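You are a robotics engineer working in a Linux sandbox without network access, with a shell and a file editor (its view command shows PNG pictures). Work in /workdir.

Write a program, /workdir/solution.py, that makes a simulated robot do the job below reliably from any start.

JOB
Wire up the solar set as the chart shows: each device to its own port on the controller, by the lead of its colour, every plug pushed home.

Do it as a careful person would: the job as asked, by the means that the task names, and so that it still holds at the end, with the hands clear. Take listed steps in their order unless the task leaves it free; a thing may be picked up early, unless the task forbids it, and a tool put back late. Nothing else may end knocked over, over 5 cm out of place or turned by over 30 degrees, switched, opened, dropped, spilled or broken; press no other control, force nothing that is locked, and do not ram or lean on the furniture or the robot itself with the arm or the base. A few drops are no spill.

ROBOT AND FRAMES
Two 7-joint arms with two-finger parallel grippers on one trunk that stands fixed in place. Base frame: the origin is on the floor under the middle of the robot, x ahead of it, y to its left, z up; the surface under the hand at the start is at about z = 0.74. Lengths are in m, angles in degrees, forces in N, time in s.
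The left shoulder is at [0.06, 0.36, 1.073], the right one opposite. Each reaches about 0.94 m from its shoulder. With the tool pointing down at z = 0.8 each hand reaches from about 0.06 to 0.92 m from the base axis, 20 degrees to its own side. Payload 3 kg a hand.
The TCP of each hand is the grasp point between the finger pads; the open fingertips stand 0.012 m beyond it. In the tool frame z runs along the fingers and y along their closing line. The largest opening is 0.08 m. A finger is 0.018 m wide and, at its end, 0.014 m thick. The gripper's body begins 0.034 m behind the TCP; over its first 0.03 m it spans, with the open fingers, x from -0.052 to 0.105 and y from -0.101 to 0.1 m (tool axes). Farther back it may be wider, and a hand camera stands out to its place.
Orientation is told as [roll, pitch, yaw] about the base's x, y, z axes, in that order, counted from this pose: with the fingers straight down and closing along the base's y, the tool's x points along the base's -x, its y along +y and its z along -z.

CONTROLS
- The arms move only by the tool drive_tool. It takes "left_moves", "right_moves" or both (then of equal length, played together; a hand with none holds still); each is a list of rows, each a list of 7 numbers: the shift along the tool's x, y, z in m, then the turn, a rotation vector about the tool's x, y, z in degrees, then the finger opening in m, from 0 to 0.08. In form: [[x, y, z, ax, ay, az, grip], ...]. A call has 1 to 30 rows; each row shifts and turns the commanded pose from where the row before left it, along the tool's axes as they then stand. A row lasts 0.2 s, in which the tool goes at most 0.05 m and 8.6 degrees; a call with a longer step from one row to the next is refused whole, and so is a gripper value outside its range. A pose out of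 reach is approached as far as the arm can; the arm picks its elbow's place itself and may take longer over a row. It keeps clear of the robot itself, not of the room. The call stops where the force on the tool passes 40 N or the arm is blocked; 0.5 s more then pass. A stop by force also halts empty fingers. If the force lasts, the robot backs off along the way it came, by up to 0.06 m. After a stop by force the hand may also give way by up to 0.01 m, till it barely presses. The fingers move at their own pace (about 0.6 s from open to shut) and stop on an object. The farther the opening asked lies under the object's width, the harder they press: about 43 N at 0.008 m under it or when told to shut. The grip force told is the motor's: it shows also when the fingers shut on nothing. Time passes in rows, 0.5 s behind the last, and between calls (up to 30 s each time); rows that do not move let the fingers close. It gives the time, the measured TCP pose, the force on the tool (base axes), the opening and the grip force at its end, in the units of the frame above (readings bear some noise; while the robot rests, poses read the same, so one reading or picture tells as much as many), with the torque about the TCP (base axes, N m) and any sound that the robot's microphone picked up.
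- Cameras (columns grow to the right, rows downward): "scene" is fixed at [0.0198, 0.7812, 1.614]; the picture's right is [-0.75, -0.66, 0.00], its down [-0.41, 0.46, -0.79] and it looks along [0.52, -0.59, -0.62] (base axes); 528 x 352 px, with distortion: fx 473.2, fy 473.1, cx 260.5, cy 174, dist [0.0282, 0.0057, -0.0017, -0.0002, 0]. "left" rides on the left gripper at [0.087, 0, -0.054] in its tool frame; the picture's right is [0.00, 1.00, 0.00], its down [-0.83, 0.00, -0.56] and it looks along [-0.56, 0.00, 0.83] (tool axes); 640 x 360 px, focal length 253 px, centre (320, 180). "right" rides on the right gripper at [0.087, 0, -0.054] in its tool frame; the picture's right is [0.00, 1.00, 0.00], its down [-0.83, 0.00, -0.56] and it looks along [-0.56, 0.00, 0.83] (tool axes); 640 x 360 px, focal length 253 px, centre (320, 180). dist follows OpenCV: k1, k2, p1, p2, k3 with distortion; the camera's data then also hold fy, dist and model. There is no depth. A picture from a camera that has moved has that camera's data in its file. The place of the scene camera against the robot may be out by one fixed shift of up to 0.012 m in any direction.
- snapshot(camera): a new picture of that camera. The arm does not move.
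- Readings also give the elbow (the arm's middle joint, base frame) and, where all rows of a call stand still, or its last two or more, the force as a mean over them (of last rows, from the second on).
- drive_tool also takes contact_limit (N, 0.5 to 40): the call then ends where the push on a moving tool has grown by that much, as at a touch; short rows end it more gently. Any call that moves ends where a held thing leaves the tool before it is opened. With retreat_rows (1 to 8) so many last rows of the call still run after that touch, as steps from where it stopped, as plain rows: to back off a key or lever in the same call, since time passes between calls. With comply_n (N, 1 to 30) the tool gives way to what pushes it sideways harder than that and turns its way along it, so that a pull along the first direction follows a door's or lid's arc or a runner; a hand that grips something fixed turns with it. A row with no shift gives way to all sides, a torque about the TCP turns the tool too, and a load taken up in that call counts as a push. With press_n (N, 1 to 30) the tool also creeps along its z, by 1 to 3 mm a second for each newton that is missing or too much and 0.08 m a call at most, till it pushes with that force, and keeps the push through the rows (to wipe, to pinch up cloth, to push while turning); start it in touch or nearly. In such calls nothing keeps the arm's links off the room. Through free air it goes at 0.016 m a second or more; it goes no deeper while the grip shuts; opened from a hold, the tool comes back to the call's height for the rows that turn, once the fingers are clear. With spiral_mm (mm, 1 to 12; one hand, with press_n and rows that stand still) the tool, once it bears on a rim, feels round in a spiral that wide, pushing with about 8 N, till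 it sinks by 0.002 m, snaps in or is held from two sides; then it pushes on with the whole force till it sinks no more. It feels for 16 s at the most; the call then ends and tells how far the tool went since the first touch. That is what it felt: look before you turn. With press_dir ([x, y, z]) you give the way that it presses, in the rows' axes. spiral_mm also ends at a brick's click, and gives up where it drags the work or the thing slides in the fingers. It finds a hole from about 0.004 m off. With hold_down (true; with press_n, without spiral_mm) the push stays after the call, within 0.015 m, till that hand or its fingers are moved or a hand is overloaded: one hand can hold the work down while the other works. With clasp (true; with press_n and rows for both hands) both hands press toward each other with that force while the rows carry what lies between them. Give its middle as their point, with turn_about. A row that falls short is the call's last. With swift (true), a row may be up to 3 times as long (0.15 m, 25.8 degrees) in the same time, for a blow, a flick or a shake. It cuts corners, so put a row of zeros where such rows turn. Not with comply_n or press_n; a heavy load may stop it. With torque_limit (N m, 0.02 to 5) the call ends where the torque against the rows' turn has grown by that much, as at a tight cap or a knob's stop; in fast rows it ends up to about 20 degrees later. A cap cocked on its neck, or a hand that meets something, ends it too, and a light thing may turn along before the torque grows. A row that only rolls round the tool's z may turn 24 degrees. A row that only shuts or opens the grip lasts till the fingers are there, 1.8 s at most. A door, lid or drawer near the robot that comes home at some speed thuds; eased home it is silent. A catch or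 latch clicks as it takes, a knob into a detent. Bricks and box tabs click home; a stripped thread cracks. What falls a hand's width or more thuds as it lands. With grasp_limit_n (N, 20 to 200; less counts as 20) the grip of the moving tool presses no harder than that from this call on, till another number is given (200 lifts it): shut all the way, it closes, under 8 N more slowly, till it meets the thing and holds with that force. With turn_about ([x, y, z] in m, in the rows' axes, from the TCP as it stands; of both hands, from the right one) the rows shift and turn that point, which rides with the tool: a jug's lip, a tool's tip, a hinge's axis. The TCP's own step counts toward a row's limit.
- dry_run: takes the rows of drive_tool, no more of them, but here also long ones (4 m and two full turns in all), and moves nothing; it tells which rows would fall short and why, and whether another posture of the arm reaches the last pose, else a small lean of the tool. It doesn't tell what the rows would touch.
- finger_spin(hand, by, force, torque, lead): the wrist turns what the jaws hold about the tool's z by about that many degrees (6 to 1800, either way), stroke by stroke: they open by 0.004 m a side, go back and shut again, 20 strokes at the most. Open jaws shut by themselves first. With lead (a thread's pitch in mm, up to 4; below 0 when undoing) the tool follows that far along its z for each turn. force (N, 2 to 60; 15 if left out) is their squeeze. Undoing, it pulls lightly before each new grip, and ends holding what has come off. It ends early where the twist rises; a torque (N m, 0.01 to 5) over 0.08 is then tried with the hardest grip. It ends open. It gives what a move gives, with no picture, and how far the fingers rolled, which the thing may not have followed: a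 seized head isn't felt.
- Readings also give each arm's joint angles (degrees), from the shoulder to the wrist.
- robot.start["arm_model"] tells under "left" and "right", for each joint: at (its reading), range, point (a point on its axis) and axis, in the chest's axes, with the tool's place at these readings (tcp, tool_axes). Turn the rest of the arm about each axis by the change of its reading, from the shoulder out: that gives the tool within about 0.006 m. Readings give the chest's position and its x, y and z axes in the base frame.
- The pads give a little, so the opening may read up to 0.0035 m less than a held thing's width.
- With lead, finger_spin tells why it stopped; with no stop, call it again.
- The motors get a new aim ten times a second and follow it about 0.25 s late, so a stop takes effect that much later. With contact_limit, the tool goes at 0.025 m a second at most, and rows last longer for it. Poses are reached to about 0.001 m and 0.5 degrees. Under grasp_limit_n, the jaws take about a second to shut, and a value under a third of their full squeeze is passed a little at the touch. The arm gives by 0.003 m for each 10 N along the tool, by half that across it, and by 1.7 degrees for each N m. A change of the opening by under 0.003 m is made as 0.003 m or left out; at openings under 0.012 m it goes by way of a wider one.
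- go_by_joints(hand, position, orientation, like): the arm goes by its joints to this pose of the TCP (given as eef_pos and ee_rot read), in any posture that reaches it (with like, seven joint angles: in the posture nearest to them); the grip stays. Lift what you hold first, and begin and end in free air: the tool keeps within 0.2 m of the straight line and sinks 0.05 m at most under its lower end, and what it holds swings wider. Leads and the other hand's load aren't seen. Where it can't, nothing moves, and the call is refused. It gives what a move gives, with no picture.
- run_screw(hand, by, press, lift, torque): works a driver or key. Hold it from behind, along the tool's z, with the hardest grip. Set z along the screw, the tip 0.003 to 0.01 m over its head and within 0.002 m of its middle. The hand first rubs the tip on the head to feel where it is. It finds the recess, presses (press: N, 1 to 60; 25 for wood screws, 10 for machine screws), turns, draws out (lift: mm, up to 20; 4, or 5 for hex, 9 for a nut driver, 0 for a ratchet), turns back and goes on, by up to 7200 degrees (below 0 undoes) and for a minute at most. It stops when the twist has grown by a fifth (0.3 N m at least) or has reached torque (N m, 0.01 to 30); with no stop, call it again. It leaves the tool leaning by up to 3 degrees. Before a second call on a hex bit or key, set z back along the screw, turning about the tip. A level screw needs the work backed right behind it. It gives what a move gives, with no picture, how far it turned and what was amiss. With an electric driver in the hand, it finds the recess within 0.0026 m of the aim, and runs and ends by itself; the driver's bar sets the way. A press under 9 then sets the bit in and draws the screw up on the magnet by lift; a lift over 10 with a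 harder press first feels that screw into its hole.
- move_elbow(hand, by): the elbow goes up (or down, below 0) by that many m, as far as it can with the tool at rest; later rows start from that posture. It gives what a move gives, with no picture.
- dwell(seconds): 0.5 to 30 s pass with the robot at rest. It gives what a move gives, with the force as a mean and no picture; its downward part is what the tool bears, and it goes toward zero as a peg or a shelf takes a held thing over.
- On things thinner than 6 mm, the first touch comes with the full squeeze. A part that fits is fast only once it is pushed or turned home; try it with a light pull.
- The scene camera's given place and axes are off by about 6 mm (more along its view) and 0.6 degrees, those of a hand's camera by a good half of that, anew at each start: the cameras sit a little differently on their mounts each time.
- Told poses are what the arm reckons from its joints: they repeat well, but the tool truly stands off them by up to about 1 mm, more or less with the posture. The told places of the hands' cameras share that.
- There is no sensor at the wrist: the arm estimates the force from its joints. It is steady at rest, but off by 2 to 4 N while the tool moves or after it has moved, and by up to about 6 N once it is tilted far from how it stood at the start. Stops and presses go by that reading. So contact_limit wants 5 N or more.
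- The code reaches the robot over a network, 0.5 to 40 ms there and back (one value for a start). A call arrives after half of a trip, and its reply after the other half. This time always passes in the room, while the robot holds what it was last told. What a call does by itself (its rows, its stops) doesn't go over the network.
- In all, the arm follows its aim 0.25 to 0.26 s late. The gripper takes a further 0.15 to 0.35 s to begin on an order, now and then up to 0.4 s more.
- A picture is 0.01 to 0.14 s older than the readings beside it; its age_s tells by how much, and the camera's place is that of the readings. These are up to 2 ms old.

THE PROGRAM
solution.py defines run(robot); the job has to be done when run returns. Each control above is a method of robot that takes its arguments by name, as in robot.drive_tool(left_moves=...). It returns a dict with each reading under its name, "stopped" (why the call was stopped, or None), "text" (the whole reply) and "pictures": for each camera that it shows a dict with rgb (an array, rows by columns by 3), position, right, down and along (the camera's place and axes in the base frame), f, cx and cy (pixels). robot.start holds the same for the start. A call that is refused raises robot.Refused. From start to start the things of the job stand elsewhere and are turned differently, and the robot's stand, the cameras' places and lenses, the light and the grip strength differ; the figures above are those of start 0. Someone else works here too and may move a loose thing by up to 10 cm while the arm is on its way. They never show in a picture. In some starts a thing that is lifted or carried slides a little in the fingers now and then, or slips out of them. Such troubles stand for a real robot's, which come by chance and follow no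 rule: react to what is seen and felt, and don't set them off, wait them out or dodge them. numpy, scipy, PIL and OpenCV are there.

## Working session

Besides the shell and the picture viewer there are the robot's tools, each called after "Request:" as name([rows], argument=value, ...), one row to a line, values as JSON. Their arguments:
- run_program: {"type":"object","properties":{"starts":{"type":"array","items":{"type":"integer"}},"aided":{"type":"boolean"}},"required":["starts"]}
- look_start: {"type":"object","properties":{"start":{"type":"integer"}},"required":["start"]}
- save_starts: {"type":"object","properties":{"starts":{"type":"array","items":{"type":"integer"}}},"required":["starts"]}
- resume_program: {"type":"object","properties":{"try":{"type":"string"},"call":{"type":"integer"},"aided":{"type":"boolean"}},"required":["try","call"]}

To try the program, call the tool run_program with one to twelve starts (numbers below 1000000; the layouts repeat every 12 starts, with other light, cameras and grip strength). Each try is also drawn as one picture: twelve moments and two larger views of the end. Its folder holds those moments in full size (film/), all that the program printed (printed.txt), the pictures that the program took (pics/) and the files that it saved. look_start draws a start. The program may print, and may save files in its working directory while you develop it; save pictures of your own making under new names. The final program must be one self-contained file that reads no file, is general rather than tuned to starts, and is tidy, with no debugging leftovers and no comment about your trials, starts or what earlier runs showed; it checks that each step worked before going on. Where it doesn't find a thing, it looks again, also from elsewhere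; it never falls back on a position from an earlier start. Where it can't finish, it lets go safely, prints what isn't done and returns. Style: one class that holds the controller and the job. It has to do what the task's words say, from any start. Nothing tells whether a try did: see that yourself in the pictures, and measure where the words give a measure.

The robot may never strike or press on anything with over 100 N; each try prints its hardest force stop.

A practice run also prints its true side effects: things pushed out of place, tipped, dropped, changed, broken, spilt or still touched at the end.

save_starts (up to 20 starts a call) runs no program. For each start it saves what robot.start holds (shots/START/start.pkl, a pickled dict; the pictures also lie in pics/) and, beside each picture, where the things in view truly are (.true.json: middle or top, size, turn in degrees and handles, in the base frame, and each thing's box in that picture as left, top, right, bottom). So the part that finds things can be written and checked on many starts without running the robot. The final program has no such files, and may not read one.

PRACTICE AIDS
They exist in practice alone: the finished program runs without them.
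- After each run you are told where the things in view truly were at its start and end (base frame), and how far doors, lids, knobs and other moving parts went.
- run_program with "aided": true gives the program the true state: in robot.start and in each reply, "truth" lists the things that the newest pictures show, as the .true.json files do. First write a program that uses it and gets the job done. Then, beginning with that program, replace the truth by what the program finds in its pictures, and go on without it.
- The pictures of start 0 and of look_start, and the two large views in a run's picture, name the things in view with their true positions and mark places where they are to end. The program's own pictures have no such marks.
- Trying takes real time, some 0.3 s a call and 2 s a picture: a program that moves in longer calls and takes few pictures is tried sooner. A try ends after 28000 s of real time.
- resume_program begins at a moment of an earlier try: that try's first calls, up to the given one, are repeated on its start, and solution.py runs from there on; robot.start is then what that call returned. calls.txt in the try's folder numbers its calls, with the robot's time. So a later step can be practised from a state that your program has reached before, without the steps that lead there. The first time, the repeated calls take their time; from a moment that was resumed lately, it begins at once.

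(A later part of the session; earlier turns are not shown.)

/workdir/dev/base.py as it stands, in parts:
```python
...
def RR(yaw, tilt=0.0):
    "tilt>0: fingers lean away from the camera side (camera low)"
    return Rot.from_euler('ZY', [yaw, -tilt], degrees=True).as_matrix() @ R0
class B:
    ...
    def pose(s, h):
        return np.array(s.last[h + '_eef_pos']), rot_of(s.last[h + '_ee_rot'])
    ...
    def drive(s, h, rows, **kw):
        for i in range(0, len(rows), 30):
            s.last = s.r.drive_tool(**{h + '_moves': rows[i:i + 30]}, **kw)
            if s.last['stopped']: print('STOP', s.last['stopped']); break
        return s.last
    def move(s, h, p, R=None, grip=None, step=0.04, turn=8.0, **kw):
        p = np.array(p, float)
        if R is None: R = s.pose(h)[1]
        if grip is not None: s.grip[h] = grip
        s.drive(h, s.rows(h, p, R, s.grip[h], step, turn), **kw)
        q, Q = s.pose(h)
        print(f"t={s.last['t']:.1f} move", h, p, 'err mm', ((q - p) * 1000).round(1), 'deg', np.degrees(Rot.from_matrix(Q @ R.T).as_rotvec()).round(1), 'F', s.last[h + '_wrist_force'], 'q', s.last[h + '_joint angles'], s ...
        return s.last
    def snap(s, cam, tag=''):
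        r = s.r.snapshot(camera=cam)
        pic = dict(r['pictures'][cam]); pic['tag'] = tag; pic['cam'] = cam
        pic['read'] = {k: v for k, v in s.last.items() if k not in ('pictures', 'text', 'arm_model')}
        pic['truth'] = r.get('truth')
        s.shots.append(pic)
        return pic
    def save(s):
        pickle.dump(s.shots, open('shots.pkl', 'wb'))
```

Request:
run_program(starts=[0], aided=true)

```text
start 0: the program ran to its end; ended at 32 s after 32 calls; force stops 0; side effects: none; picture: runs/002_start0/film.png
truly, at the start (base frame, m): red lead middle [0.611, 0.204, 0.743]; red plug middle [0.546, 0.066, 0.747], turned 66.0 degrees; red plug middle [0.59, 0.066, 0.747], turned 57.0 degrees; yellow lead middle [0.609, -0.307, 0.743]; yellow plug middle [0.566, -0.17, 0.747], turned 115.0 degrees; yellow plug middle [0.607, -0.155, 0.747], turned 100.0 degrees; blue lead middle [0.758, 0.263, 0.743]; blue plug middle [0.709, 0.131, 0.747], turned 53.0 degrees; blue plug middle [0.749, 0.111, 0.747], turned 70.0 degrees; white lead middle [0.736, -0.378, 0.743]; white plug middle [0.645, -0.259, 0.747], turned 116.0 degrees; white plug middle [0.684, -0.238, 0.747], turned 122.0 degrees; green lead middle [0.567, 0.284, 0.743]; green plug middle [0.553, 0.136, 0.747], turned 98.0 degrees; green plug middle [0.597, 0.138, 0.747], turned 120.0 degrees
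truly, at the end (base frame, m): red lead middle [0.611, 0.204, 0.743]; red plug middle [0.546, 0.066, 0.747], turned 66.0 degrees; red plug middle [0.59, 0.066, 0.747], turned 57.0 degrees; yellow lead middle [0.609, -0.307, 0.743]; yellow plug middle [0.566, -0.17, 0.747], turned 115.0 degrees; yellow plug middle [0.607, -0.155, 0.747], turned 100.0 degrees; blue lead middle [0.758, 0.263, 0.743]; blue plug middle [0.709, 0.131, 0.747], turned 53.0 degrees; blue plug middle [0.749, 0.111, 0.747], turned 70.0 degrees; white lead middle [0.736, -0.378, 0.743]; white plug middle [0.645, -0.259, 0.747], turned 116.0 degrees; white plug middle [0.684, -0.238, 0.747], turned 122.0 degrees; green lead middle [0.567, 0.284, 0.743]; green plug middle [0.553, 0.136, 0.747], turned 98.0 degrees; green plug middle [0.597, 0.138, 0.747], turned 120.0 degrees; lingonberry tartlet middle [0.675, 0.48, 0.752], turned -43.0 degrees
urn about the tool's z of", 'chest position', 'chest axes', 'truth', 'pictures']) [] 1.371570348739624
taken dict_keys(['stopped', 'text', 'taken', 'truth', 'pictures']) 0.7796664237976074
t=3.5 move right [ 0.55 -0.4   1.05] err mm [ 0.2 -0.4  0.6] deg [0.2 0.  0. ] F [-0.1, 0.5, -0.2] q [3.0, -8.2, -7.6, 131.1, -1.0, 57.1, -4.0] 
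t=4.9 move left [0.6 0.1 0.8] err mm [-0.1 -0.5 -0.1] deg [ 0.1  0.2 -0.1] F [0.2, 0.0, 0.3] q [16.2, 38.5, 8.8, 103.4, 0.6, 52.3, 23.3] 
t=6.2 move left [0.6  0.1  0.92] err mm [-0.2  0.9  0.5] deg [-0.2 -0.1  0.1] F [0.7, 1.2, 1.2] q [18.4, 19.4, 7.4, 116.3, -3.4, 44.2, 27.9] 
t=8.1 move left [0.78 0.22 0.93] err mm [0.  0.1 0.4] deg [-0.1 -0.1  0. ] F [-0.4, 2.0, 1.1] q [8.2, 49.7, 3.9, 62.1, -1.0, 77.9, 11.2] 
t=9.4 move left [0.78 0.1  0.93] err mm [ 0.6 -0.1  0.1] deg [ 0.  -0.3  0.1] F [-1.2, 0.9, 0.3] q [17.1, 63.3, 5.0, 38.0, -1.2, 87.9, 19.9] 
t=10.4 move left [ 0.78 -0.02  0.93] err mm [ -1.4 107.6  -0.6] deg [ 0.2 -0.1  0.1] F [0.2, 0.7, 1.2] q [18.8, 69.5, 4.1, 26.7, -0.6, 93.2, 20.7] 
t=11.7 move left [ 0.7  -0.05  0.87] err mm [50.6 92.8 39.4] deg [ 0.  -7.1  0.2] F [-0.9, 0.9, 1.2] q [21.2, 67.5, 6.2, 33.1, -0.4, 91.3, 24.3] 
t=14.3 move left [ 0.6  -0.05  0.85] err mm [0.7 1.3 1.4] deg [ 0.2  0.2 -0. ] F [2.0, 0.4, 0.2] q [50.1, 34.6, -13.6, 110.9, -27.1, 17.9, 64.7] 
t=16.6 move left [0.55 0.   1.  ] err mm [-0.3 -0.9 -0.3] deg [-0.  -0.  -0.1] F [1.7, 1.2, 0.4] q [51.0, 8.3, -13.4, 125.5, -27.7, 29.2, 60.3] 
t=18.3 move left [0.55 0.2  1.  ] err mm [-0.5 -0.5 -0.9] deg [-0.5  0.1 -0.1] F [1.7, 0.2, 1.0] q [36.5, -0.5, -18.5, 130.5, 0.5, 49.9, 17.6] 
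t=20.8 move right [ 0.78 -0.15  0.93] err mm [0.2 0.6 1.9] deg [-0.1 -0.2  0. ] F [0.1, 0.0, 1.1] q [15.0, 55.4, 1.2, 51.8, 1.5, 82.4, 15.5] 
t=22.1 move right [ 0.78 -0.28  0.93] err mm [-0.6 -0.1 -1.5] deg [ 0.1 -0.  -0. ] F [0.4, 1.1, -1.3] q [6.4, 47.3, -0.5, 66.5, 1.5, 76.1, 5.5] 
t=24.1 move right [ 0.55 -0.15  0.97] err mm [-0.1  0.  -0.2] deg [-0.1  0.  -0.2] F [0.8, 0.4, -0.2] q [18.5, 4.9, 4.7, 128.5, -0.7, 46.7, 23.9] 
t=27.2 move left [0.55 0.12 0.97] err mm [0.3 0.5 0.1] deg [-0.1 -0.3 -0.3] F [-3.1, 0.0, 1.8] q [35.3, 8.7, -22.7, 131.7, 77.3, 59.6, -132.5] 
t=30.1 move right [ 0.55 -0.1   0.97] err mm [ 0.1 -0.5  0.2] deg [-0.   0.1  0.3] F [0.6, -0.7, -0.6] q [16.0, 8.4, 12.1, 123.9, -2.4, 47.9, -60.7] 
t=31.8 move right [ 0.55 -0.1   0.97] err mm [ 0.4  0.1 -0.7] deg [-0.1  0.1 -0.2] F [-0.1, 0.5, -1.3] q [18.9, 8.5, 9.2, 123.8, -1.9, 47.9, -15.5]
```

```bash
cd /workdir; ls runs/002_start0 runs/002_start0/pics; head -c 3500 runs/002_start0/printed.txt; cat > dev/u.py <<'EOF'
import pickle, cv2, numpy as np, glob, sys
def load(run):
    f = glob.glob(f'/workdir/runs/{run}*/shots.pkl')[0]
    return pickle.load(open(f,'rb'))
def bgr(p, flip=True):
    im = p['rgb'][:,:,::-1]
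    if im.shape[1]==640 and flip: im = im[::-1,::-1]
    return np.ascontiguousarray(im)
def sheet(ims, cols, out, scale=1):
    h=max(i.shape[0] for i in ims); w=max(i.shape[1] for i in ims)
    rows=(len(ims)+cols-1)//cols
    S=np.zeros((rows*h,cols*w,3),np.uint8)
    for k,i in enumerate(ims):
        S[(k//cols)*h:(k//cols)*h+i.shape[0],(k%cols)*w:(k%cols)*w+i.shape[1]]=i
    if scale!=1: S=cv2.resize(S,None,fx=scale,fy=scale,interpolation=cv2.INTER_CUBIC if scale>1 else cv2.INTER_AREA)
    cv2.imwrite('/workdir/v/'+out+'.png',S)
EOF
cd dev; python3 -c "
from u import *
s=load('002')
sheet([bgr(p) for p in s[:8]],2,'a')
sheet([bgr(p) for p in s[8:]],2,'b')
"
```

```text
runs/002_start0:
calls.txt
film
film.png
pics
printed.txt
shots.pkl
solution.py

runs/002_start0/pics:
000_left.json
000_left.png
000_right.json
000_right.png
000_scene.json
000_scene.png
002_left.json
002_left.png
005_left.json
005_left.png
009_left.json
009_left.png
011_left.json
011_left.png
013_left.json
013_left.png
016_left.json
016_left.png
018_left.json
018_left.png
020_left.json
020_left.png
024_right.json
024_right.png
026_right.json
026_right.png
030_left.json
030_left.png
033_left.json
033_left.png
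035_left.json
035_left.png
036_right.json
036_right.png
037_scene.json
037_scene.png
['Refused', 'start']
t=1.7 move left [0.62 0.15 0.92] err mm [ 0.3  0.3 -0.5] deg [0.  0.1 0. ] F [0.3, 0.3, 1.4] q [14.3, 19.7, 6.4, 116.0, -3.0, 44.6, 22.5] 
t: 1.7
left_eef_pos: [0.6203, 0.1503, 0.9195]
left_ee_rot: [0.0, 0.1, 0.0]
left_wrist_force: [0.3, 0.3, 1.4]
left_moment: [-0.17, -0.04, 0.05]
left_opening: 0.08
left_finger_force: 0.2
left_joint angles: [14.3, 19.7, 6.4, 116.0, -3.0, 44.6, 22.5]
left_elbow: [0.235, 0.306, 1.3432]
right_eef_pos: [0.539, -0.2004, 1.0125]
right_ee_rot: [0.0, 0.1, 0.0]
right_wrist_force: [-0.2, 0.1, 0.0]
right_moment: [-0.04, -0.01, 0.07]
right_opening: 0.08
right_finger_force: 0.1
right_joint angles: [13.7, -3.2, 4.7, 131.5, 0.4, 51.7, 18.2]
right_elbow: [0.1211, -0.338, 1.393]
left joints allow a turn about the tool's z of: [260.0, -100.0]
chest position: [-0.0003, 0.0001, 1.0729]
chest axes: [[1.0, 0.0, 0.0002], [0.0, 1.0, 0.0], [-0.0002, 0.0, 1.0]]
dict_keys(['stopped', 'text', 't', 'left_eef_pos', 'left_ee_rot', 'left_wrist_force', 'left_moment', 'left_opening', 'left_finger_force', 'left_joint angles', 'left_elbow', 'right_eef_pos', 'right_ee_rot', 'right_wrist_force', 'right_moment', 'right_opening', 'right_finger_force', 'right_joint angles', 'right_elbow', "left joints allow a turn about the tool's z of", 'chest position', 'chest axes', 'truth', 'pictures']) [] 1.371570348739624
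taken dict_keys(['stopped', 'text', 'taken', 'truth', 'pictures']) 0.7796664237976074
t=3.5 move right [ 0.55 -0.4   1.05] err mm [ 0.2 -0.4  0.6] deg [0.2 0.  0. ] F [-0.1, 0.5, -0.2] q [3.0, -8.2, -7.6, 131.1, -1.0, 57.1, -4.0] 
t=4.9 move left [0.6 0.1 0.8] err mm [-0.1 -0.5 -0.1] deg [ 0.1  0.2 -0.1] F [0.2, 0.0, 0.3] q [16.2, 38.5, 8.8, 103.4, 0.6, 52.3, 23.3] 
t=6.2 move left [0.6  0.1  0.92] err mm [-0.2  0.9  0.5] deg [-0.2 -0.1  0.1] F [0.7, 1.2, 1.2] q [18.4, 19.4, 7.4, 116.3, -3.4, 44.2, 27.9] 
t=8.1 move left [0.78 0.22 0.93] err mm [0.  0.1 0.4] deg [-0.1 -0.1  0. ] F [-0.4, 2.0, 1.1] q [8.2, 49.7, 3.9, 62.1, -1.0, 77.9, 11.2] 
t=9.4 move left [0.78 0.1  0.93] err mm [ 0.6 -0.1  0.1] deg [ 0.  -0.3  0.1] F [-1.2, 0.9, 0.3] q [17.1, 63.3, 5.0, 38.0, -1.2, 87.9, 19.9] 
t=10.4 move left [ 0.78 -0.02  0.93] err mm [ -1.4 107.6  -0.6] deg [ 0.2 -0.1  0.1] F [0.2, 0.7, 1.2] q [18.8, 69.5, 4.1, 26.7, -0.6, 93.2, 20.7] 
t=11.7 move left [ 0.7  -0.05  0.87] err mm [50.6 92.8 39.4] deg [ 0.  -7.1  0.2] F [-0.9, 0.9, 1.2] q [21.2, 67.5, 6.2, 33.1, -0.4, 91.3, 24.3] 
t=14.3 move left [ 0.6  -0.05  0.85] err mm [0.7 1.3 1.4] deg [ 0.2  0.2 -0. ] F [2.0, 0.4, 0.2] q [50.1, 34.6, -13.6, 110.9, -27.1, 17.9, 64.7] 
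t=16.6 move left [0.55 0.   1.  ] err mm [-0.3 -0.9 -0.3] deg [-0.  -0.  -0.1] F [1.7, 1.2, 0.4] q [51.0, 8.3, -13.4, 125.5, -27.7, 29.2, 60.3] 
t=18.3 move left [0.55 0.2  1.  ] err mm [-0.5 -0.5 -0.9] deg [-0.5  0.1 -0.1] F [1.7, 0.2, 1.0] q [36.5, -0.5, -18.5, 130.5, 0.5, 49.9, 17.6] 
t=20.8 move right [ 0.78 -0.15  0.93] err mm [0.2 0.6 1.9] deg [-0.1 -0.2  0. ] F [0.1, 0.0, 1.1] q [15.0, 55.4, 1.2, 51.8, 1.5, 82.4, 15.5] 
t=22.1 move right [ 0.78 -0.28  0.93] err mm [-0.6 -0.1 -1.5] deg [ 0.1 -0.  -0. ] F [0.4, 1.1, -1.3] q [6.4, 47.3, -0.5, 66.5, 1.5, 76.1, 5.5] 
t=24.1 move right [ 0.55 -0.15  0.97] err mm [-0.1  0.  -0.2] deg [-0.1  0.  -0.2] F [0.8, 0.4, -0.2] q [18.5, 4.9, 4.7, 128.5, -0.7, 46.7, 23.9] 
t=27.2 move left [0.55 0.12 0.97] err mm [0.3 0.5 0.1] deg [-0.1 -0.3 -0.3] F [-3.1, 0.0, 1.8] q [35.3, 8.7, -22.7, 131.7, 77.3, 59.6, -132.5] 
t=30.1 move right [ 0.55 -0.1   0.97] err mm [ 0.1 -0.5
```

View /workdir/v/a.png

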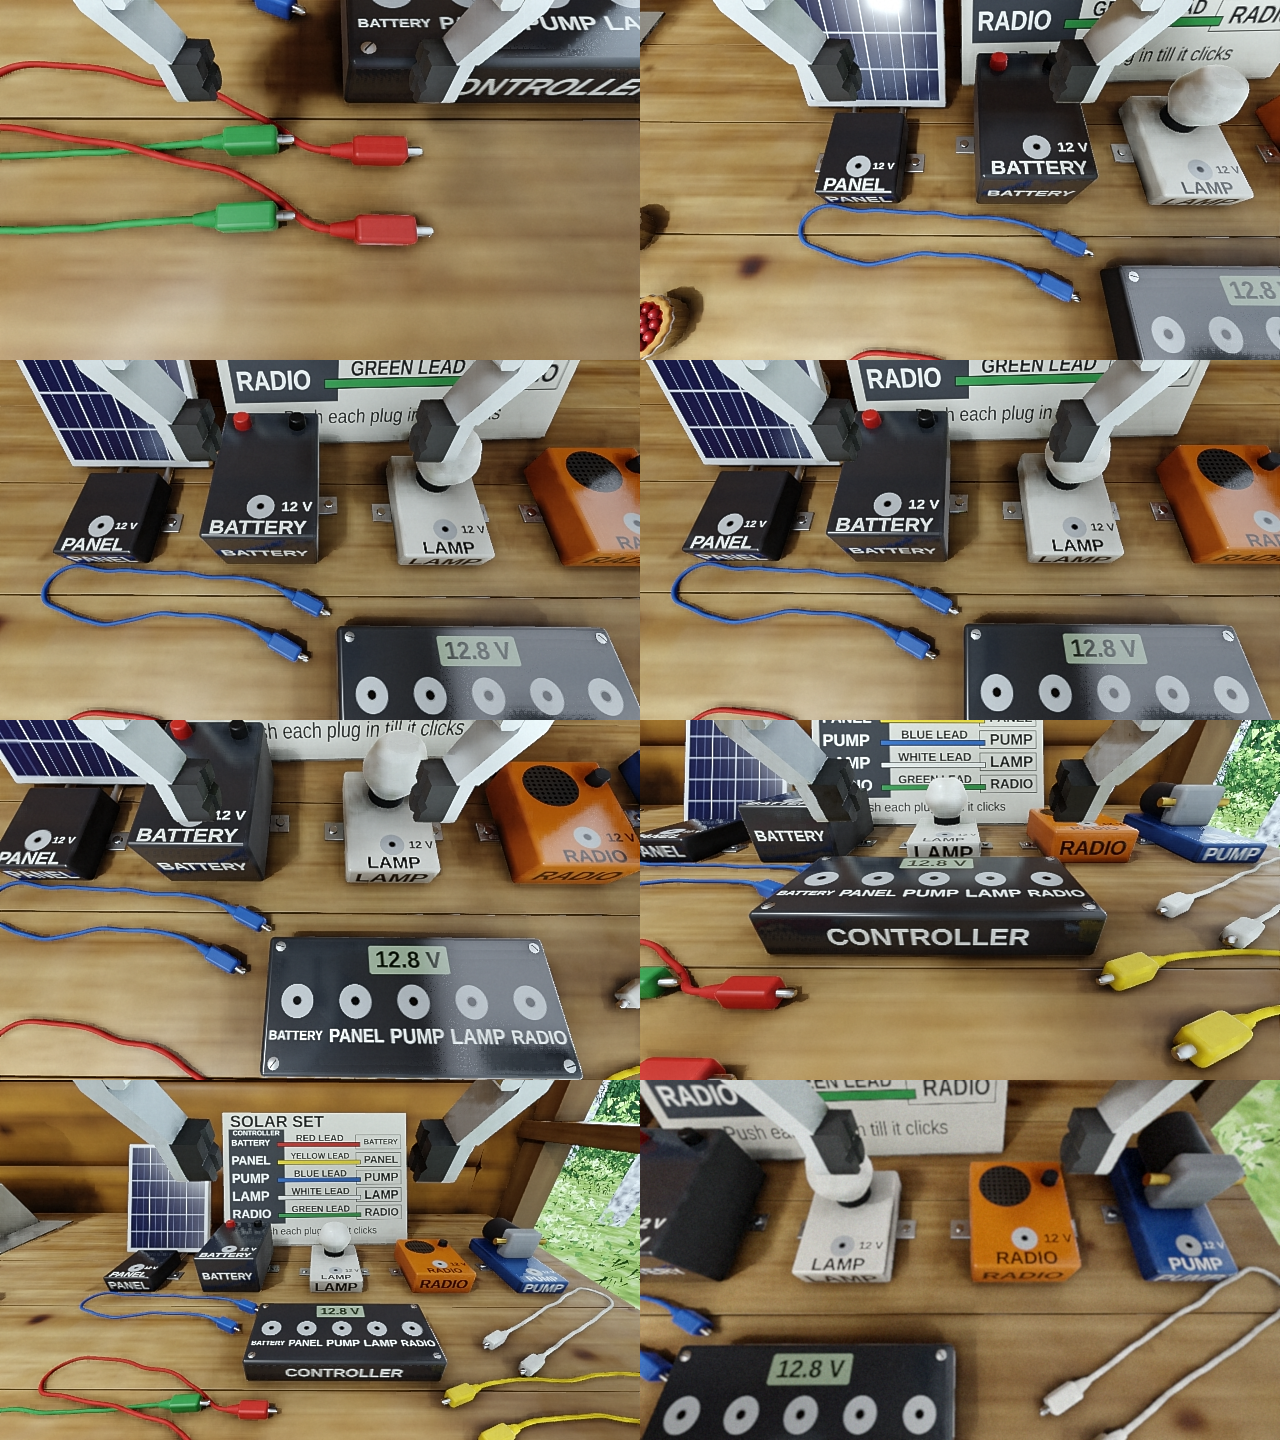

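View /workdir/v/b.png

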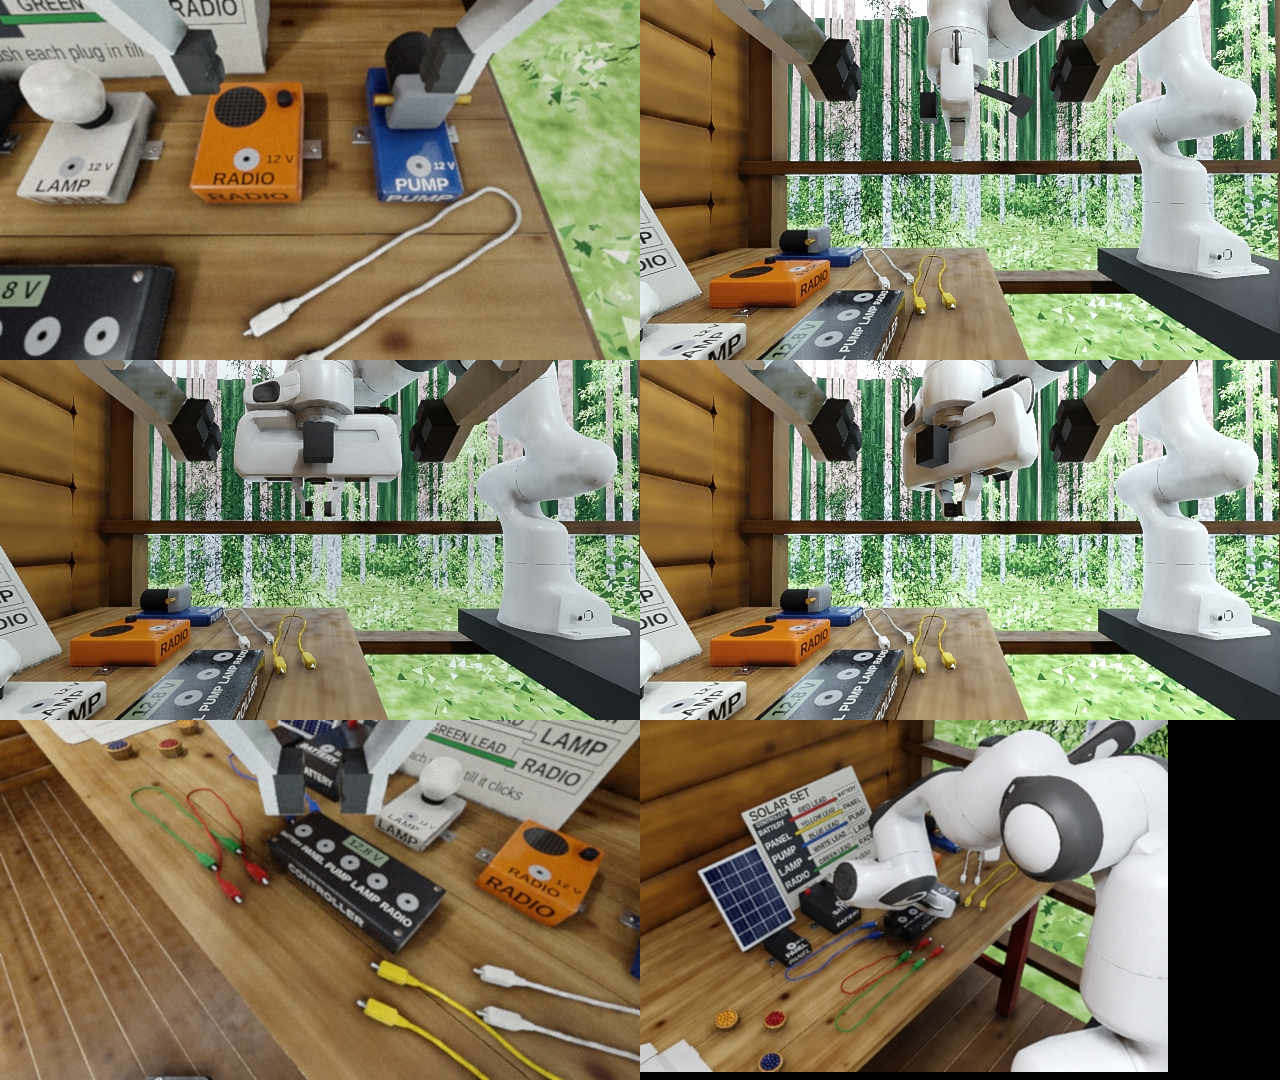

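```bash
cd /workdir/dev; cat >> u.py <<'EOF'
from scipy.spatial.transform import Rotation as Rot
np.set_printoptions(precision=4, suppress=True, linewidth=200)
R0 = np.diag([-1.0, 1.0, -1.0])
def rot_of(rpy): return Rot.from_euler('xyz', rpy, degrees=True).as_matrix() @ R0
def axes(p): return np.array([p['right'],p['down'],p['along']])
def proj(p,X):
    c=(np.asarray(X)-p['position'])@axes(p).T
    return np.stack([p['cx']+p['f']*c[...,0]/c[...,2],p['cy']+p['f']*c[...,1]/c[...,2]],-1)
def ray(p,uv):
    d=np.array([(uv[0]-p['cx'])/p['f'],(uv[1]-p['cy'])/p['f'],1])@axes(p); return d/np.linalg.norm(d)
def plane(p,o,a,b,na,nb,res):
    "ortho image: columns along a, rows along b, centred on o"
    U,V=np.meshgrid((np.arange(na)-na/2)*res,(np.arange(nb)-nb/2)*res)
    X=np.asarray(o)+U[...,None]*np.asarray(a)+V[...,None]*np.asarray(b)
    uv=proj(p,X).astype(np.float32)
    return cv2.remap(np.ascontiguousarray(p['rgb'][:,:,::-1]),uv[...,0],uv[...,1],cv2.INTER_CUBIC)
def tri(obs):
    A=np.zeros((3,3));b=np.zeros(3)
    for p,uv in obs:
        d=ray(p,uv);M=np.eye(3)-np.outer(d,d);A+=M;b+=M@p['position']
    X=np.linalg.solve(A,b)
    return X,[float(np.linalg.norm(proj(p,X)-uv).round(1)) for p,uv in obs]
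def grid(im,res,step=0.01):
    h,w=im.shape[:2];o=im.copy();n=step/res
    for k in range(-40,41):
        c=(0,0,255) if k==0 else ((0,255,255) if k%5==0 else (255,255,0))
        cv2.line(o,(int(w/2+k*n),0),(int(w/2+k*n),h),c);cv2.line(o,(0,int(h/2+k*n)),(w,int(h/2+k*n)),c)
    return cv2.addWeighted(im,0.7,o,0.3,0)
EOF
python3 -c "
from u import *
s=load('002')
p=s[9];o=np.array(p['read']['right_eef_pos']);R=rot_of(p['read']['right_ee_rot'])
a=grid(plane(p,o,R[:,0],R[:,2],600,700,0.0004),0.0004)
p=s[10];o=np.array(p['read']['right_eef_pos']);R=rot_of(p['read']['right_ee_rot'])
b=grid(plane(p,o,R[:,1],R[:,2],600,700,0.0004),0.0004)
p=s[0]
c=grid(plane(p,[0.546,0.066,0.747],[0,-1,0],[-1,0,0],600,400,0.00015),0.00015)
d=grid(plane(p,[0.597,0.138,0.747],[0,-1,0],[-1,0,0],600,400,0.00015),0.00015)
sheet([np.vstack([a[:420],c]),np.vstack([b[:420],d])],2,'a')
F=lambda i,x,y:(s[i],np.array([639-x%640,359-y%360]))
print('panel',tri([F(1,858,166),F(2,100,525),F(4,40,839)]))
print('batt',tri([F(1,1037,146),F(2,261,506),F(6,228,1250)]))
print('lamp',tri([F(1,1201,169),F(2,445,529),F(4,391,844),F(6,336,1270)]))
print('lampR',tri([F(7,846,1245),F(8,72,165)]))
print('radio',tri([F(7,1025,1238),F(8,246,159)]))
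print('pump',tri([F(7,1189,1245),F(8,418,166)]))
print('c0',tri([F(1,1168,334),F(2,371,694),F(4,297,1000),F(5,821,878),F(6,271,1327)]))
print('c2',tri([F(2,488,695),F(4,413,1001),F(5,934,878),F(6,342,1328)]))
print('c4',tri([F(2,607,696),F(4,530,1002),F(5,1047,878),F(6,413,1328)]))
print('c4R',tri([F(7,919,1414),F(8,101,335)]))
print('bulb',tri([F(1,1208,95),F(4,395,767),F(5,946,797),F(6,335,1235)]))
print('redterm',tri([F(1,998,60),F(2,242,420),F(6,231,1224)]))
"
```

```text
panel (array([0.8254, 0.3234, 0.7662]), [1.2, 1.5, 1.5])
batt (array([0.823 , 0.1507, 0.807 ]), [0.1, 0.6, 0.4])
lamp (array([ 0.822 , -0.0303,  0.7657]), [0.8, 0.5, 1.0, 1.1])
lampR (array([ 0.8188, -0.0407,  0.7775]), [1.2, 1.2])
radio (array([ 0.8192, -0.2143,  0.7901]), [1.9, 1.9])
pump (array([ 0.8183, -0.3791,  0.7778]), [2.0, 2.0])
c0 (array([0.6775, 0.0594, 0.7754]), [2.4, 1.0, 1.2, 1.0, 1.0])
c2 (array([ 0.677 , -0.0292,  0.7753]), [1.9, 0.9, 1.0, 1.0])
c4 (array([ 0.6764, -0.1176,  0.7755]), [1.4, 1.5, 0.9, 1.2])
c4R (array([ 0.6762, -0.1223,  0.7802]), [1.2, 1.3])
bulb (array([ 0.8857, -0.0309,  0.8025]), [1.0, 2.3, 0.3, 1.4])
redterm (array([0.9268, 0.1784, 0.8094]), [0.8, 1.3, 0.9])
```

View /workdir/v/a.png

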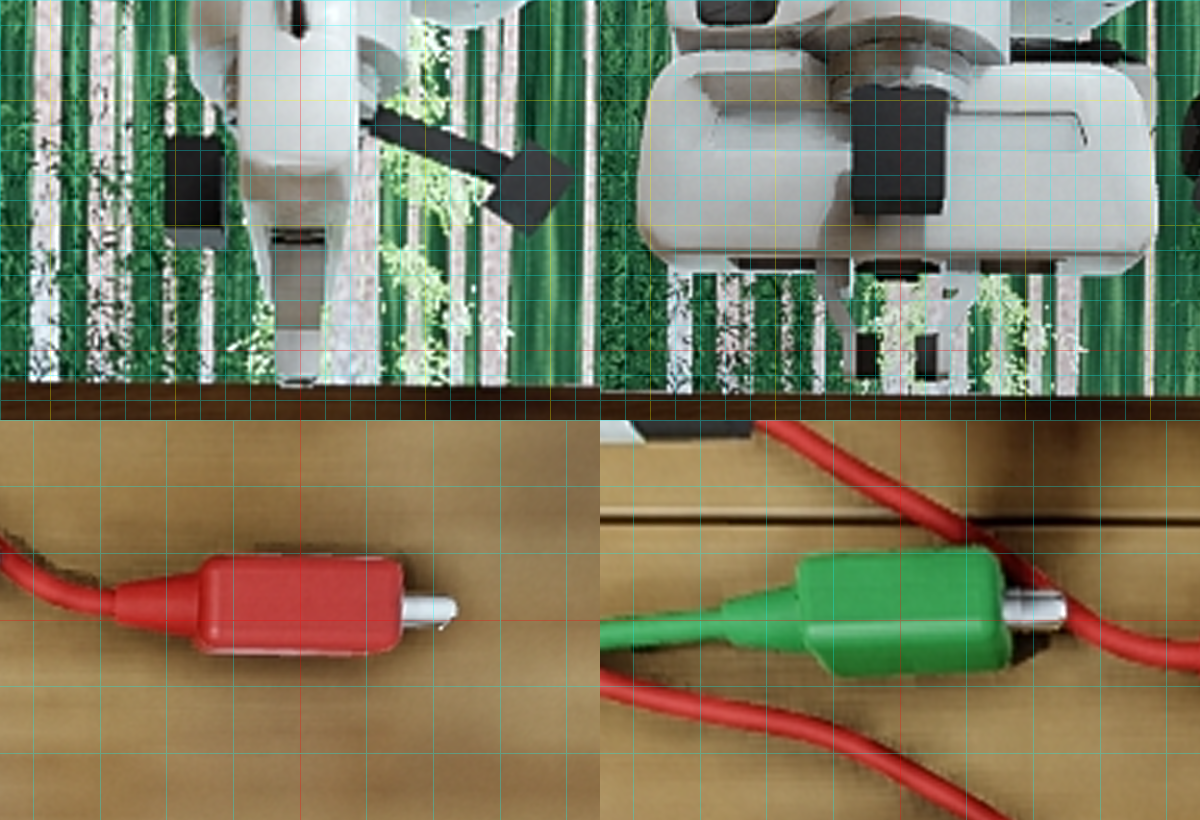

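```bash
cd /workdir; cat >> dev/base.py <<'EOF'
def look_R(cam, target, yaw_hint=None):
    "tool pose whose camera sits at cam and looks at target, picture upside down as by default"
    a = np.asarray(target, float) - cam; a /= np.linalg.norm(a)
    yaw = np.degrees(np.arctan2(a[1], a[0])); el = np.degrees(np.arccos(-a[2]))
    R = RR(yaw, el - 34.3)
    return np.asarray(cam) - R @ [0.087, 0, -0.054], R
def brief(r, h):
    print('   ', {k: v for k, v in r.items() if k not in ('text', 'pictures', 'truth') and not k.startswith('chest') and not k.startswith('right' if h == 'left' else 'left') and 'joint' not in k and 'elbow' not in k})
def plugs(r, col):
    return [(t['centre'], t.get('yaw'), t.get('tilt')) for t in r['truth'] if t['name'] == col + ' plug']
EOF
cat > dev/e2.py <<'EOF'
def run(robot):
    b = B(robot); h='left'
    print(type(robot.start['truth']), str(robot.start['truth'])[:300])
    c = np.array([0.546, 0.066, 0.747]); ang = -90.0
    pdir = np.array([np.cos(np.radians(ang)), np.sin(np.radians(ang)), 0])
    R = RR(ang + 180, -45)
    g = c - 0.004 * pdir + [0, 0, 0.0095]
    b.move('right', *look_R(np.array([0.50, -0.22, 0.90]), [0.62, 0.06, 0.78]))
    b.move(h, g + [0, 0, 0.08], R, grip=0.032); b.snap(h)
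    b.move(h, g + [0, 0, 0.012], R); b.snap(h)
    r=b.move(h, g - [0, 0, 0.004], R, contact_limit=6, step=0.002); brief(r,h)
    r=b.move(h, g, R); brief(r,h); b.snap('right')
    r=b.move(h, g, R, grip=0.0); brief(r,h); b.snap(h)
    r=b.move(h, g + [0, 0, 0.10], R); brief(r,h); b.snap(h); b.snap('right')
    S = np.array([0.6775, 0.0594, 0.7754])
    Ri = RR(-10, 45)
    tip = R.T @ (c + 0.024 * pdir - g); print('tip', tip)
    b.move(h, S + [-0.03, 0, 0.08] - Ri @ tip, Ri); b.snap(h); b.snap('right')
    b.move(h, S + [0, 0, 0.006] - Ri @ tip, Ri); b.snap(h); b.snap('right')
    d = Ri.T @ [0, 0, -1]
    r = b.drive(h, [[0, 0, 0, 0, 0, 0, 0.0]] * 5, press_n=25, spiral_mm=5, press_dir=list(map(float, d))); print(r['text']); brief(r,h)
    p, Q = b.pose(h); print('tip now', p + Q @ tip - S)
    b.snap(h); b.snap('right')
    r = b.move(h, p, Q, grip=0.032); brief(r,h)
    b.move(h, p + Q @ [0, 0, -0.05], Q); b.snap(h)
    b.move(h, [0.5, 0.25, 1.0], RR(0)); b.snap(h); q=b.snap('right'); b.snap('scene')
    print(q['truth'])
    b.save()
EOF
cat dev/base.py dev/e2.py > solution.py
```

```text
(no output)
```

Request:
run_program(starts=[0], aided=true)

```text
start 0: the program ran to its end; ended at 26 s after 29 calls; force stops 0; side effects: none; picture: runs/003_start0/film.png
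truly, at the start (base frame, m): red lead middle [0.611, 0.204, 0.743]; red plug middle [0.546, 0.066, 0.747], turned 66.0 degrees; red plug middle [0.59, 0.066, 0.747], turned 57.0 degrees; yellow lead middle [0.609, -0.307, 0.743]; yellow plug middle [0.566, -0.17, 0.747], turned 115.0 degrees; yellow plug middle [0.607, -0.155, 0.747], turned 100.0 degrees; blue lead middle [0.758, 0.263, 0.743]; blue plug middle [0.709, 0.131, 0.747], turned 53.0 degrees; blue plug middle [0.749, 0.111, 0.747], turned 70.0 degrees; white lead middle [0.736, -0.378, 0.743]; white plug middle [0.645, -0.259, 0.747], turned 116.0 degrees; white plug middle [0.684, -0.238, 0.747], turned 122.0 degrees; green lead middle [0.567, 0.284, 0.743]; green plug middle [0.553, 0.136, 0.747], turned 98.0 degrees; green plug middle [0.597, 0.138, 0.747], turned 120.0 degrees
truly, at the end (base frame, m): red lead middle [0.724, 0.119, 0.781]; red plug middle [0.675, 0.058, 0.792], turned 171.0 degrees; red plug middle [0.591, 0.063, 0.747], turned -89.0 degrees; yellow lead middle [0.609, -0.307, 0.743]; yellow plug middle [0.566, -0.17, 0.747], turned 115.0 degrees; yellow plug middle [0.607, -0.155, 0.747], turned 100.0 degrees; blue lead middle [0.758, 0.263, 0.743]; blue plug middle [0.709, 0.131, 0.747], turned -20.0 degrees; blue plug middle [0.749, 0.111, 0.747], turned 132.0 degrees; white plug middle [0.645, -0.259, 0.747], turned 116.0 degrees; white plug middle [0.684, -0.238, 0.747], turned 122.0 degrees; green lead middle [0.568, 0.285, 0.743]; green plug middle [0.551, 0.136, 0.747], turned -138.0 degrees; green plug middle [0.597, 0.138, 0.747], turned 92.0 degrees; lingonberry tartlet middle [0.675, 0.48, 0.752], turned -43.0 degrees; bilberry tartlet middle [0.595, 0.55, 0.752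], turned -90.0 degrees
8, 141.5, -13.4, 49.7, 24.2] 
[{'name': 'red lead', 'centre': [0.724, 0.119, 0.781], 'corners': [[0.788, 0.18, 0.753], [0.769, 0.206, 0.755], [0.61, 0.078, 0.747], [0.69, 0.05, 0.842]], 'top_z': 0.845}, {'name': 'red plug', 'centre': [0.675, 0.058, 0.792], 'size': [0.014, 0.014, 0.052], 'yaw': 171.0, 'tilt': 1, 'foot_top_z': [0.767, 0.818]}, {'name': 'red plug', 'centre': [0.591, 0.063, 0.747], 'size': [0.014, 0.014, 0.052], 'yaw': -89.0, 'tilt': 90, 'foot_top_z': [0.74, 0.754]}, {'name': 'yellow lead', 'centre': [0.609, -0.307, 0.743], 'corners': [[0.631, -0.413, 0.742], [0.615, -0.177, 0.747], [0.574, -0.192, 0.747], [0.599, -0.413, 0.742]], 'top_z': 0.747}, {'name': 'yellow plug', 'centre': [0.566, -0.17, 0.747], 'size': [0.014, 0.014, 0.052], 'yaw': 115.0, 'tilt': 90, 'foot_top_z': [0.74, 0.754]}, {'name': 'yellow plug', 'centre': [0.607, -0.155, 0.747], 'size': [0.014, 0.014, 0.052], 'yaw': 100.0, 'tilt': 90, 'foot_top_z': [0.74, 0.754]}, {'name': 'blue lead', 'centre': [0.758, 0.263, 0.743], 'corners': [[0.781, 0.374, 0.742], [0.751, 0.375, 0.742], [0.72, 0.152, 0.747], [0.759, 0.132, 0.747]], 'top_z': 0.747}, {'name': 'blue plug', 'centre': [0.709, 0.131, 0.747], 'size': [0.014, 0.014, 0.052], 'yaw': -20.0, 'tilt': 90, 'foot_top_z': [0.74, 0.754]}, {'name': 'blue plug', 'centre': [0.749, 0.111, 0.747], 'size': [0.014, 0.014, 0.052], 'yaw': 132.0, 'tilt': 90, 'foot_top_z': [0.74, 0.754]}, {'name': 'white lead', 'centre': [0.736, -0.378, 0.743], 'corners': [[0.803, -0.468, 0.742], [0.695, -0.258, 0.747], [0.657, -0.28, 0.747], [0.774, -0.483, 0.742]], 'top_z': 0.747}, {'name': 'white plug', 'centre': [0.645, -0.259, 0.747], 'size': [0.014, 0.014, 0.052], 'yaw': 116.0, 'tilt': 90, 'foot_top_z': [0.74, 0.754]}, {'name': 'white plug', 'centre':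 [0.684, -0.238, 0.747], 'size': [0.014, 0.014, 0.052], 'yaw': 122.0, 'tilt': 90, 'foot_top_z': [0.74, 0.754]}, {'name': 'green lead', 'centre': [0.568, 0.285, 0.743], 'corners': [[0.596, 0.161, 0.747], [0.579, 0.39, 0.742], [0.544, 0.389, 0.742], [0.551, 0.16, 0.747]], 'top_z': 0.747}, {'name': 'green plug', 'centre': [0.551, 0.136, 0.747], 'size': [0.014, 0.014, 0.052], 'yaw': -138.0, 'tilt': 90, 'foot_top_z': [0.74, 0.754]}, {'name': 'green plug', 'centre': [0.597, 0.138, 0.747], 'size': [0.014, 0.014, 0.052], 'yaw': 92.0, 'tilt': 90, 'foot_top_z': [0.74, 0.754]}, {'name': 'lingonberry tartlet', 'centre': [0.675, 0.48, 0.752], 'size': [0.051, 0.051, 0.025], 'yaw': -43.0, 'tilt': 0, 'foot_top_z': [0.74, 0.765]}]
```

```bash
cd /workdir; grep -v "^right_\|^chest\|^left_\|^\[{" runs/003_start0/printed.txt | cut -c1-420; cd dev; python3 -c "
from u import *
s=load('003')
sheet([bgr(p) for p in s[3:]][:12],3,'a',0.8)
"
```

```text
<class 'list'> [{'name': 'red lead', 'centre': [0.611, 0.204, 0.743], 'corners': [[0.654, 0.302, 0.742], [0.625, 0.316, 0.742], [0.547, 0.09, 0.747], [0.591, 0.09, 0.747]], 'top_z': 0.747}, {'name': 'red plug', 'centre': [0.546, 0.066, 0.747], 'size': [0.014, 0.014, 0.052], 'yaw': 66.0, 'tilt': 90, 'foot_top_z': [
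t=2.5 move right [ 0.5403 -0.126   0.9042] err mm [0.5 0.6 0.4] deg [ 0.  -0.2 -0. ] F [-0.2, -1.0, -0.2] q [13.6, 9.8, 13.1, 137.7, 74.8, 20.0, -109.9] 
t=5.6 move left [0.546  0.07   0.8365] err mm [ 0.1 -0.3  0.3] deg [ 0.   0.1 -0.2] F [-3.1, 1.7, 2.6] q [11.7, 25.5, 12.8, 126.2, 77.8, 36.4, 43.9] 
t=6.6 move left [0.546  0.07   0.7685] err mm [0.3 0.2 0.3] deg [-0.1  0.  -0.2] F [-3.2, 1.0, 2.6] q [11.2, 35.8, 13.4, 121.6, 82.8, 34.0, 35.1] 
STOP stopped in row 7 (left hand): the force on the tool changed by as much as was asked; the commanded pose now lies on the row's line, as far along as the tool got
t=8.6 move left [0.546  0.07   0.7525] err mm [0.2 0.7 6.2] deg [0.1 0.1 0.4] F [-4.0, 1.5, 4.1] q [11.2, 37.2, 13.5, 120.9, 84.0, 33.3, 34.1] 
    {'stopped': "stopped in row 7 (left hand): the force on the tool changed by as much as was asked; the commanded pose now lies on the row's line, as far along as the tool got", 't': 8.6, 'left_eef_pos': [0.5462, 0.0707, 0.7587], 'left_ee_rot': [0.1, 44.9, 90.5], 'left_wrist_force': [-4.0, 1.5, 4.1], 'left_moment': [0.2, -0.13, 0.31], 'left_opening': 0.0323, 'left_finger_force': 0.0, 'stopped in row 7 (left hand)':
t=9.3 move left [0.546  0.07   0.7565] err mm [-0.2  0.7  2.1] deg [ 0.2 -0.3 -0. ] F [-4.6, 2.6, 8.2] q [11.2, 37.2, 13.6, 121.0, 84.0, 33.2, 33.5] 
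    {'stopped': None, 't': 9.3, 'left_eef_pos': [0.5458, 0.0707, 0.7586], 'left_ee_rot': [-0.4, 44.8, 89.7], 'left_wrist_force': [-4.6, 2.6, 8.2], 'left_moment': [0.52, -0.12, 0.32], 'left_opening': 0.0323, 'left_finger_force': 0.0}
t=10.5 move left [0.546  0.07   0.7565] err mm [0.6 0.3 1.5] deg [ 0.8 -0.1  0.4] F [-5.9, 4.1, 14.2] q [11.6, 37.2, 13.5, 120.8, 83.8, 32.5, 34.3] 
    {'stopped': None, 't': 10.5, 'left_eef_pos': [0.5466, 0.0703, 0.758], 'left_ee_rot': [-0.2, 44.2, 90.3], 'left_wrist_force': [-5.9, 4.1, 14.2], 'left_moment': [0.76, -0.06, 0.33], 'left_opening': 0.0131, 'left_finger_force': 43.4}
t=11.8 move left [0.546  0.07   0.8565] err mm [-0.4  1.  -3.3] deg [-1.1  0.3 -0.4] F [-3.2, 0.5, 2.6] q [10.7, 23.3, 13.3, 127.1, 76.8, 38.1, 45.1] 
    {'stopped': None, 't': 11.8, 'left_eef_pos': [0.5456, 0.071, 0.8532], 'left_ee_rot': [0.4, 46.1, 89.9], 'left_wrist_force': [-3.2, 0.5, 2.6], 'left_moment': [0.29, 0.0, 0.11], 'left_opening': 0.0131, 'left_finger_force': 42.8}
tip [ 0.0131 -0.      0.0265]
t=15.5 move left [0.6381 0.061  0.8834] err mm [ 0.8 -0.8  1. ] deg [ 0.2  0.1 -0.4] F [1.1, 1.8, 0.4] q [64.0, 36.6, -34.5, 128.1, 7.1, -19.5, 24.3] 
t=16.7 move left [0.6681 0.061  0.8094] err mm [-0.3  0.2 -0.5] deg [-0.3 -0.3  0.3] F [2.7, 2.7, 0.5] q [55.4, 49.4, -27.8, 118.4, 6.5, -24.0, 27.4] 
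STOP stopped in row 5 (left hand): it sank and bears again, or is held from two sides; the commanded pose is now the measured one
t: 21.1
left joints allow a turn about the tool's z of: [300.0, -130.0]
the left tool went since the first touch: [-0.0031, -0.0016, -0.0096]
heard: snap
stopped in row 5 (left hand): it sank and bears again, or is held from two sides; the commanded pose is now the measured one
    {'stopped': 'stopped in row 5 (left hand): it sank and bears again, or is held from two sides; the commanded pose is now the measured one', 't': 21.1, 'left_eef_pos': [0.6643, 0.0597, 0.7963], 'left_ee_rot': [-0.8, -47.0, -9.3], 'left_wrist_force': [1.7, 0.4, 3.7], 'left_mean force': [0.72, 2.14, 11.0], 'left_moment': [0.11, 0.41, -0.03], 'left_opening': 0.0131, 'left_finger_force': 42.7, 'the left tool went sinc
tip now [-0.0029 -0.0018 -0.0067]
t=22.2 move left [0.6643 0.0597 0.7963] err mm [ 0.   0.  -0.1] deg [0.  0.  0.1] F [2.5, -0.1, 2.9] q [55.9, 52.0, -27.6, 118.0, 8.3, -27.3, 27.6] 
    {'stopped': None, 't': 22.2, 'left_eef_pos': [0.6643, 0.0597, 0.7962], 'left_ee_rot': [-0.8, -47.0, -9.2], 'left_wrist_force': [2.5, -0.1, 2.9], 'left_mean force': [2.49, 0.01, 2.91], 'left_moment': [0.09, 0.42, -0.04], 'left_opening': 0.0323, 'left_finger_force': 0.1}
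t=23.1 move left [0.6283 0.0663 0.8304] err mm [ 0.5  0.6 -0.7] deg [-0.1  0.   0. ] F [4.5, 1.2, 0.2] q [60.7, 44.4, -29.8, 127.6, 10.0, -28.8, 25.8] 
t=26.0 move left [0.5  0.25 1.  ] err mm [ 1.3 -1.2  0.5] deg [ 0.2 -0.2  0. ] F [-0.2, 1.0, 0.8] q [58.4, -14.5, -43.8, 141.5, -13.4, 49.7, 24.2] 
```

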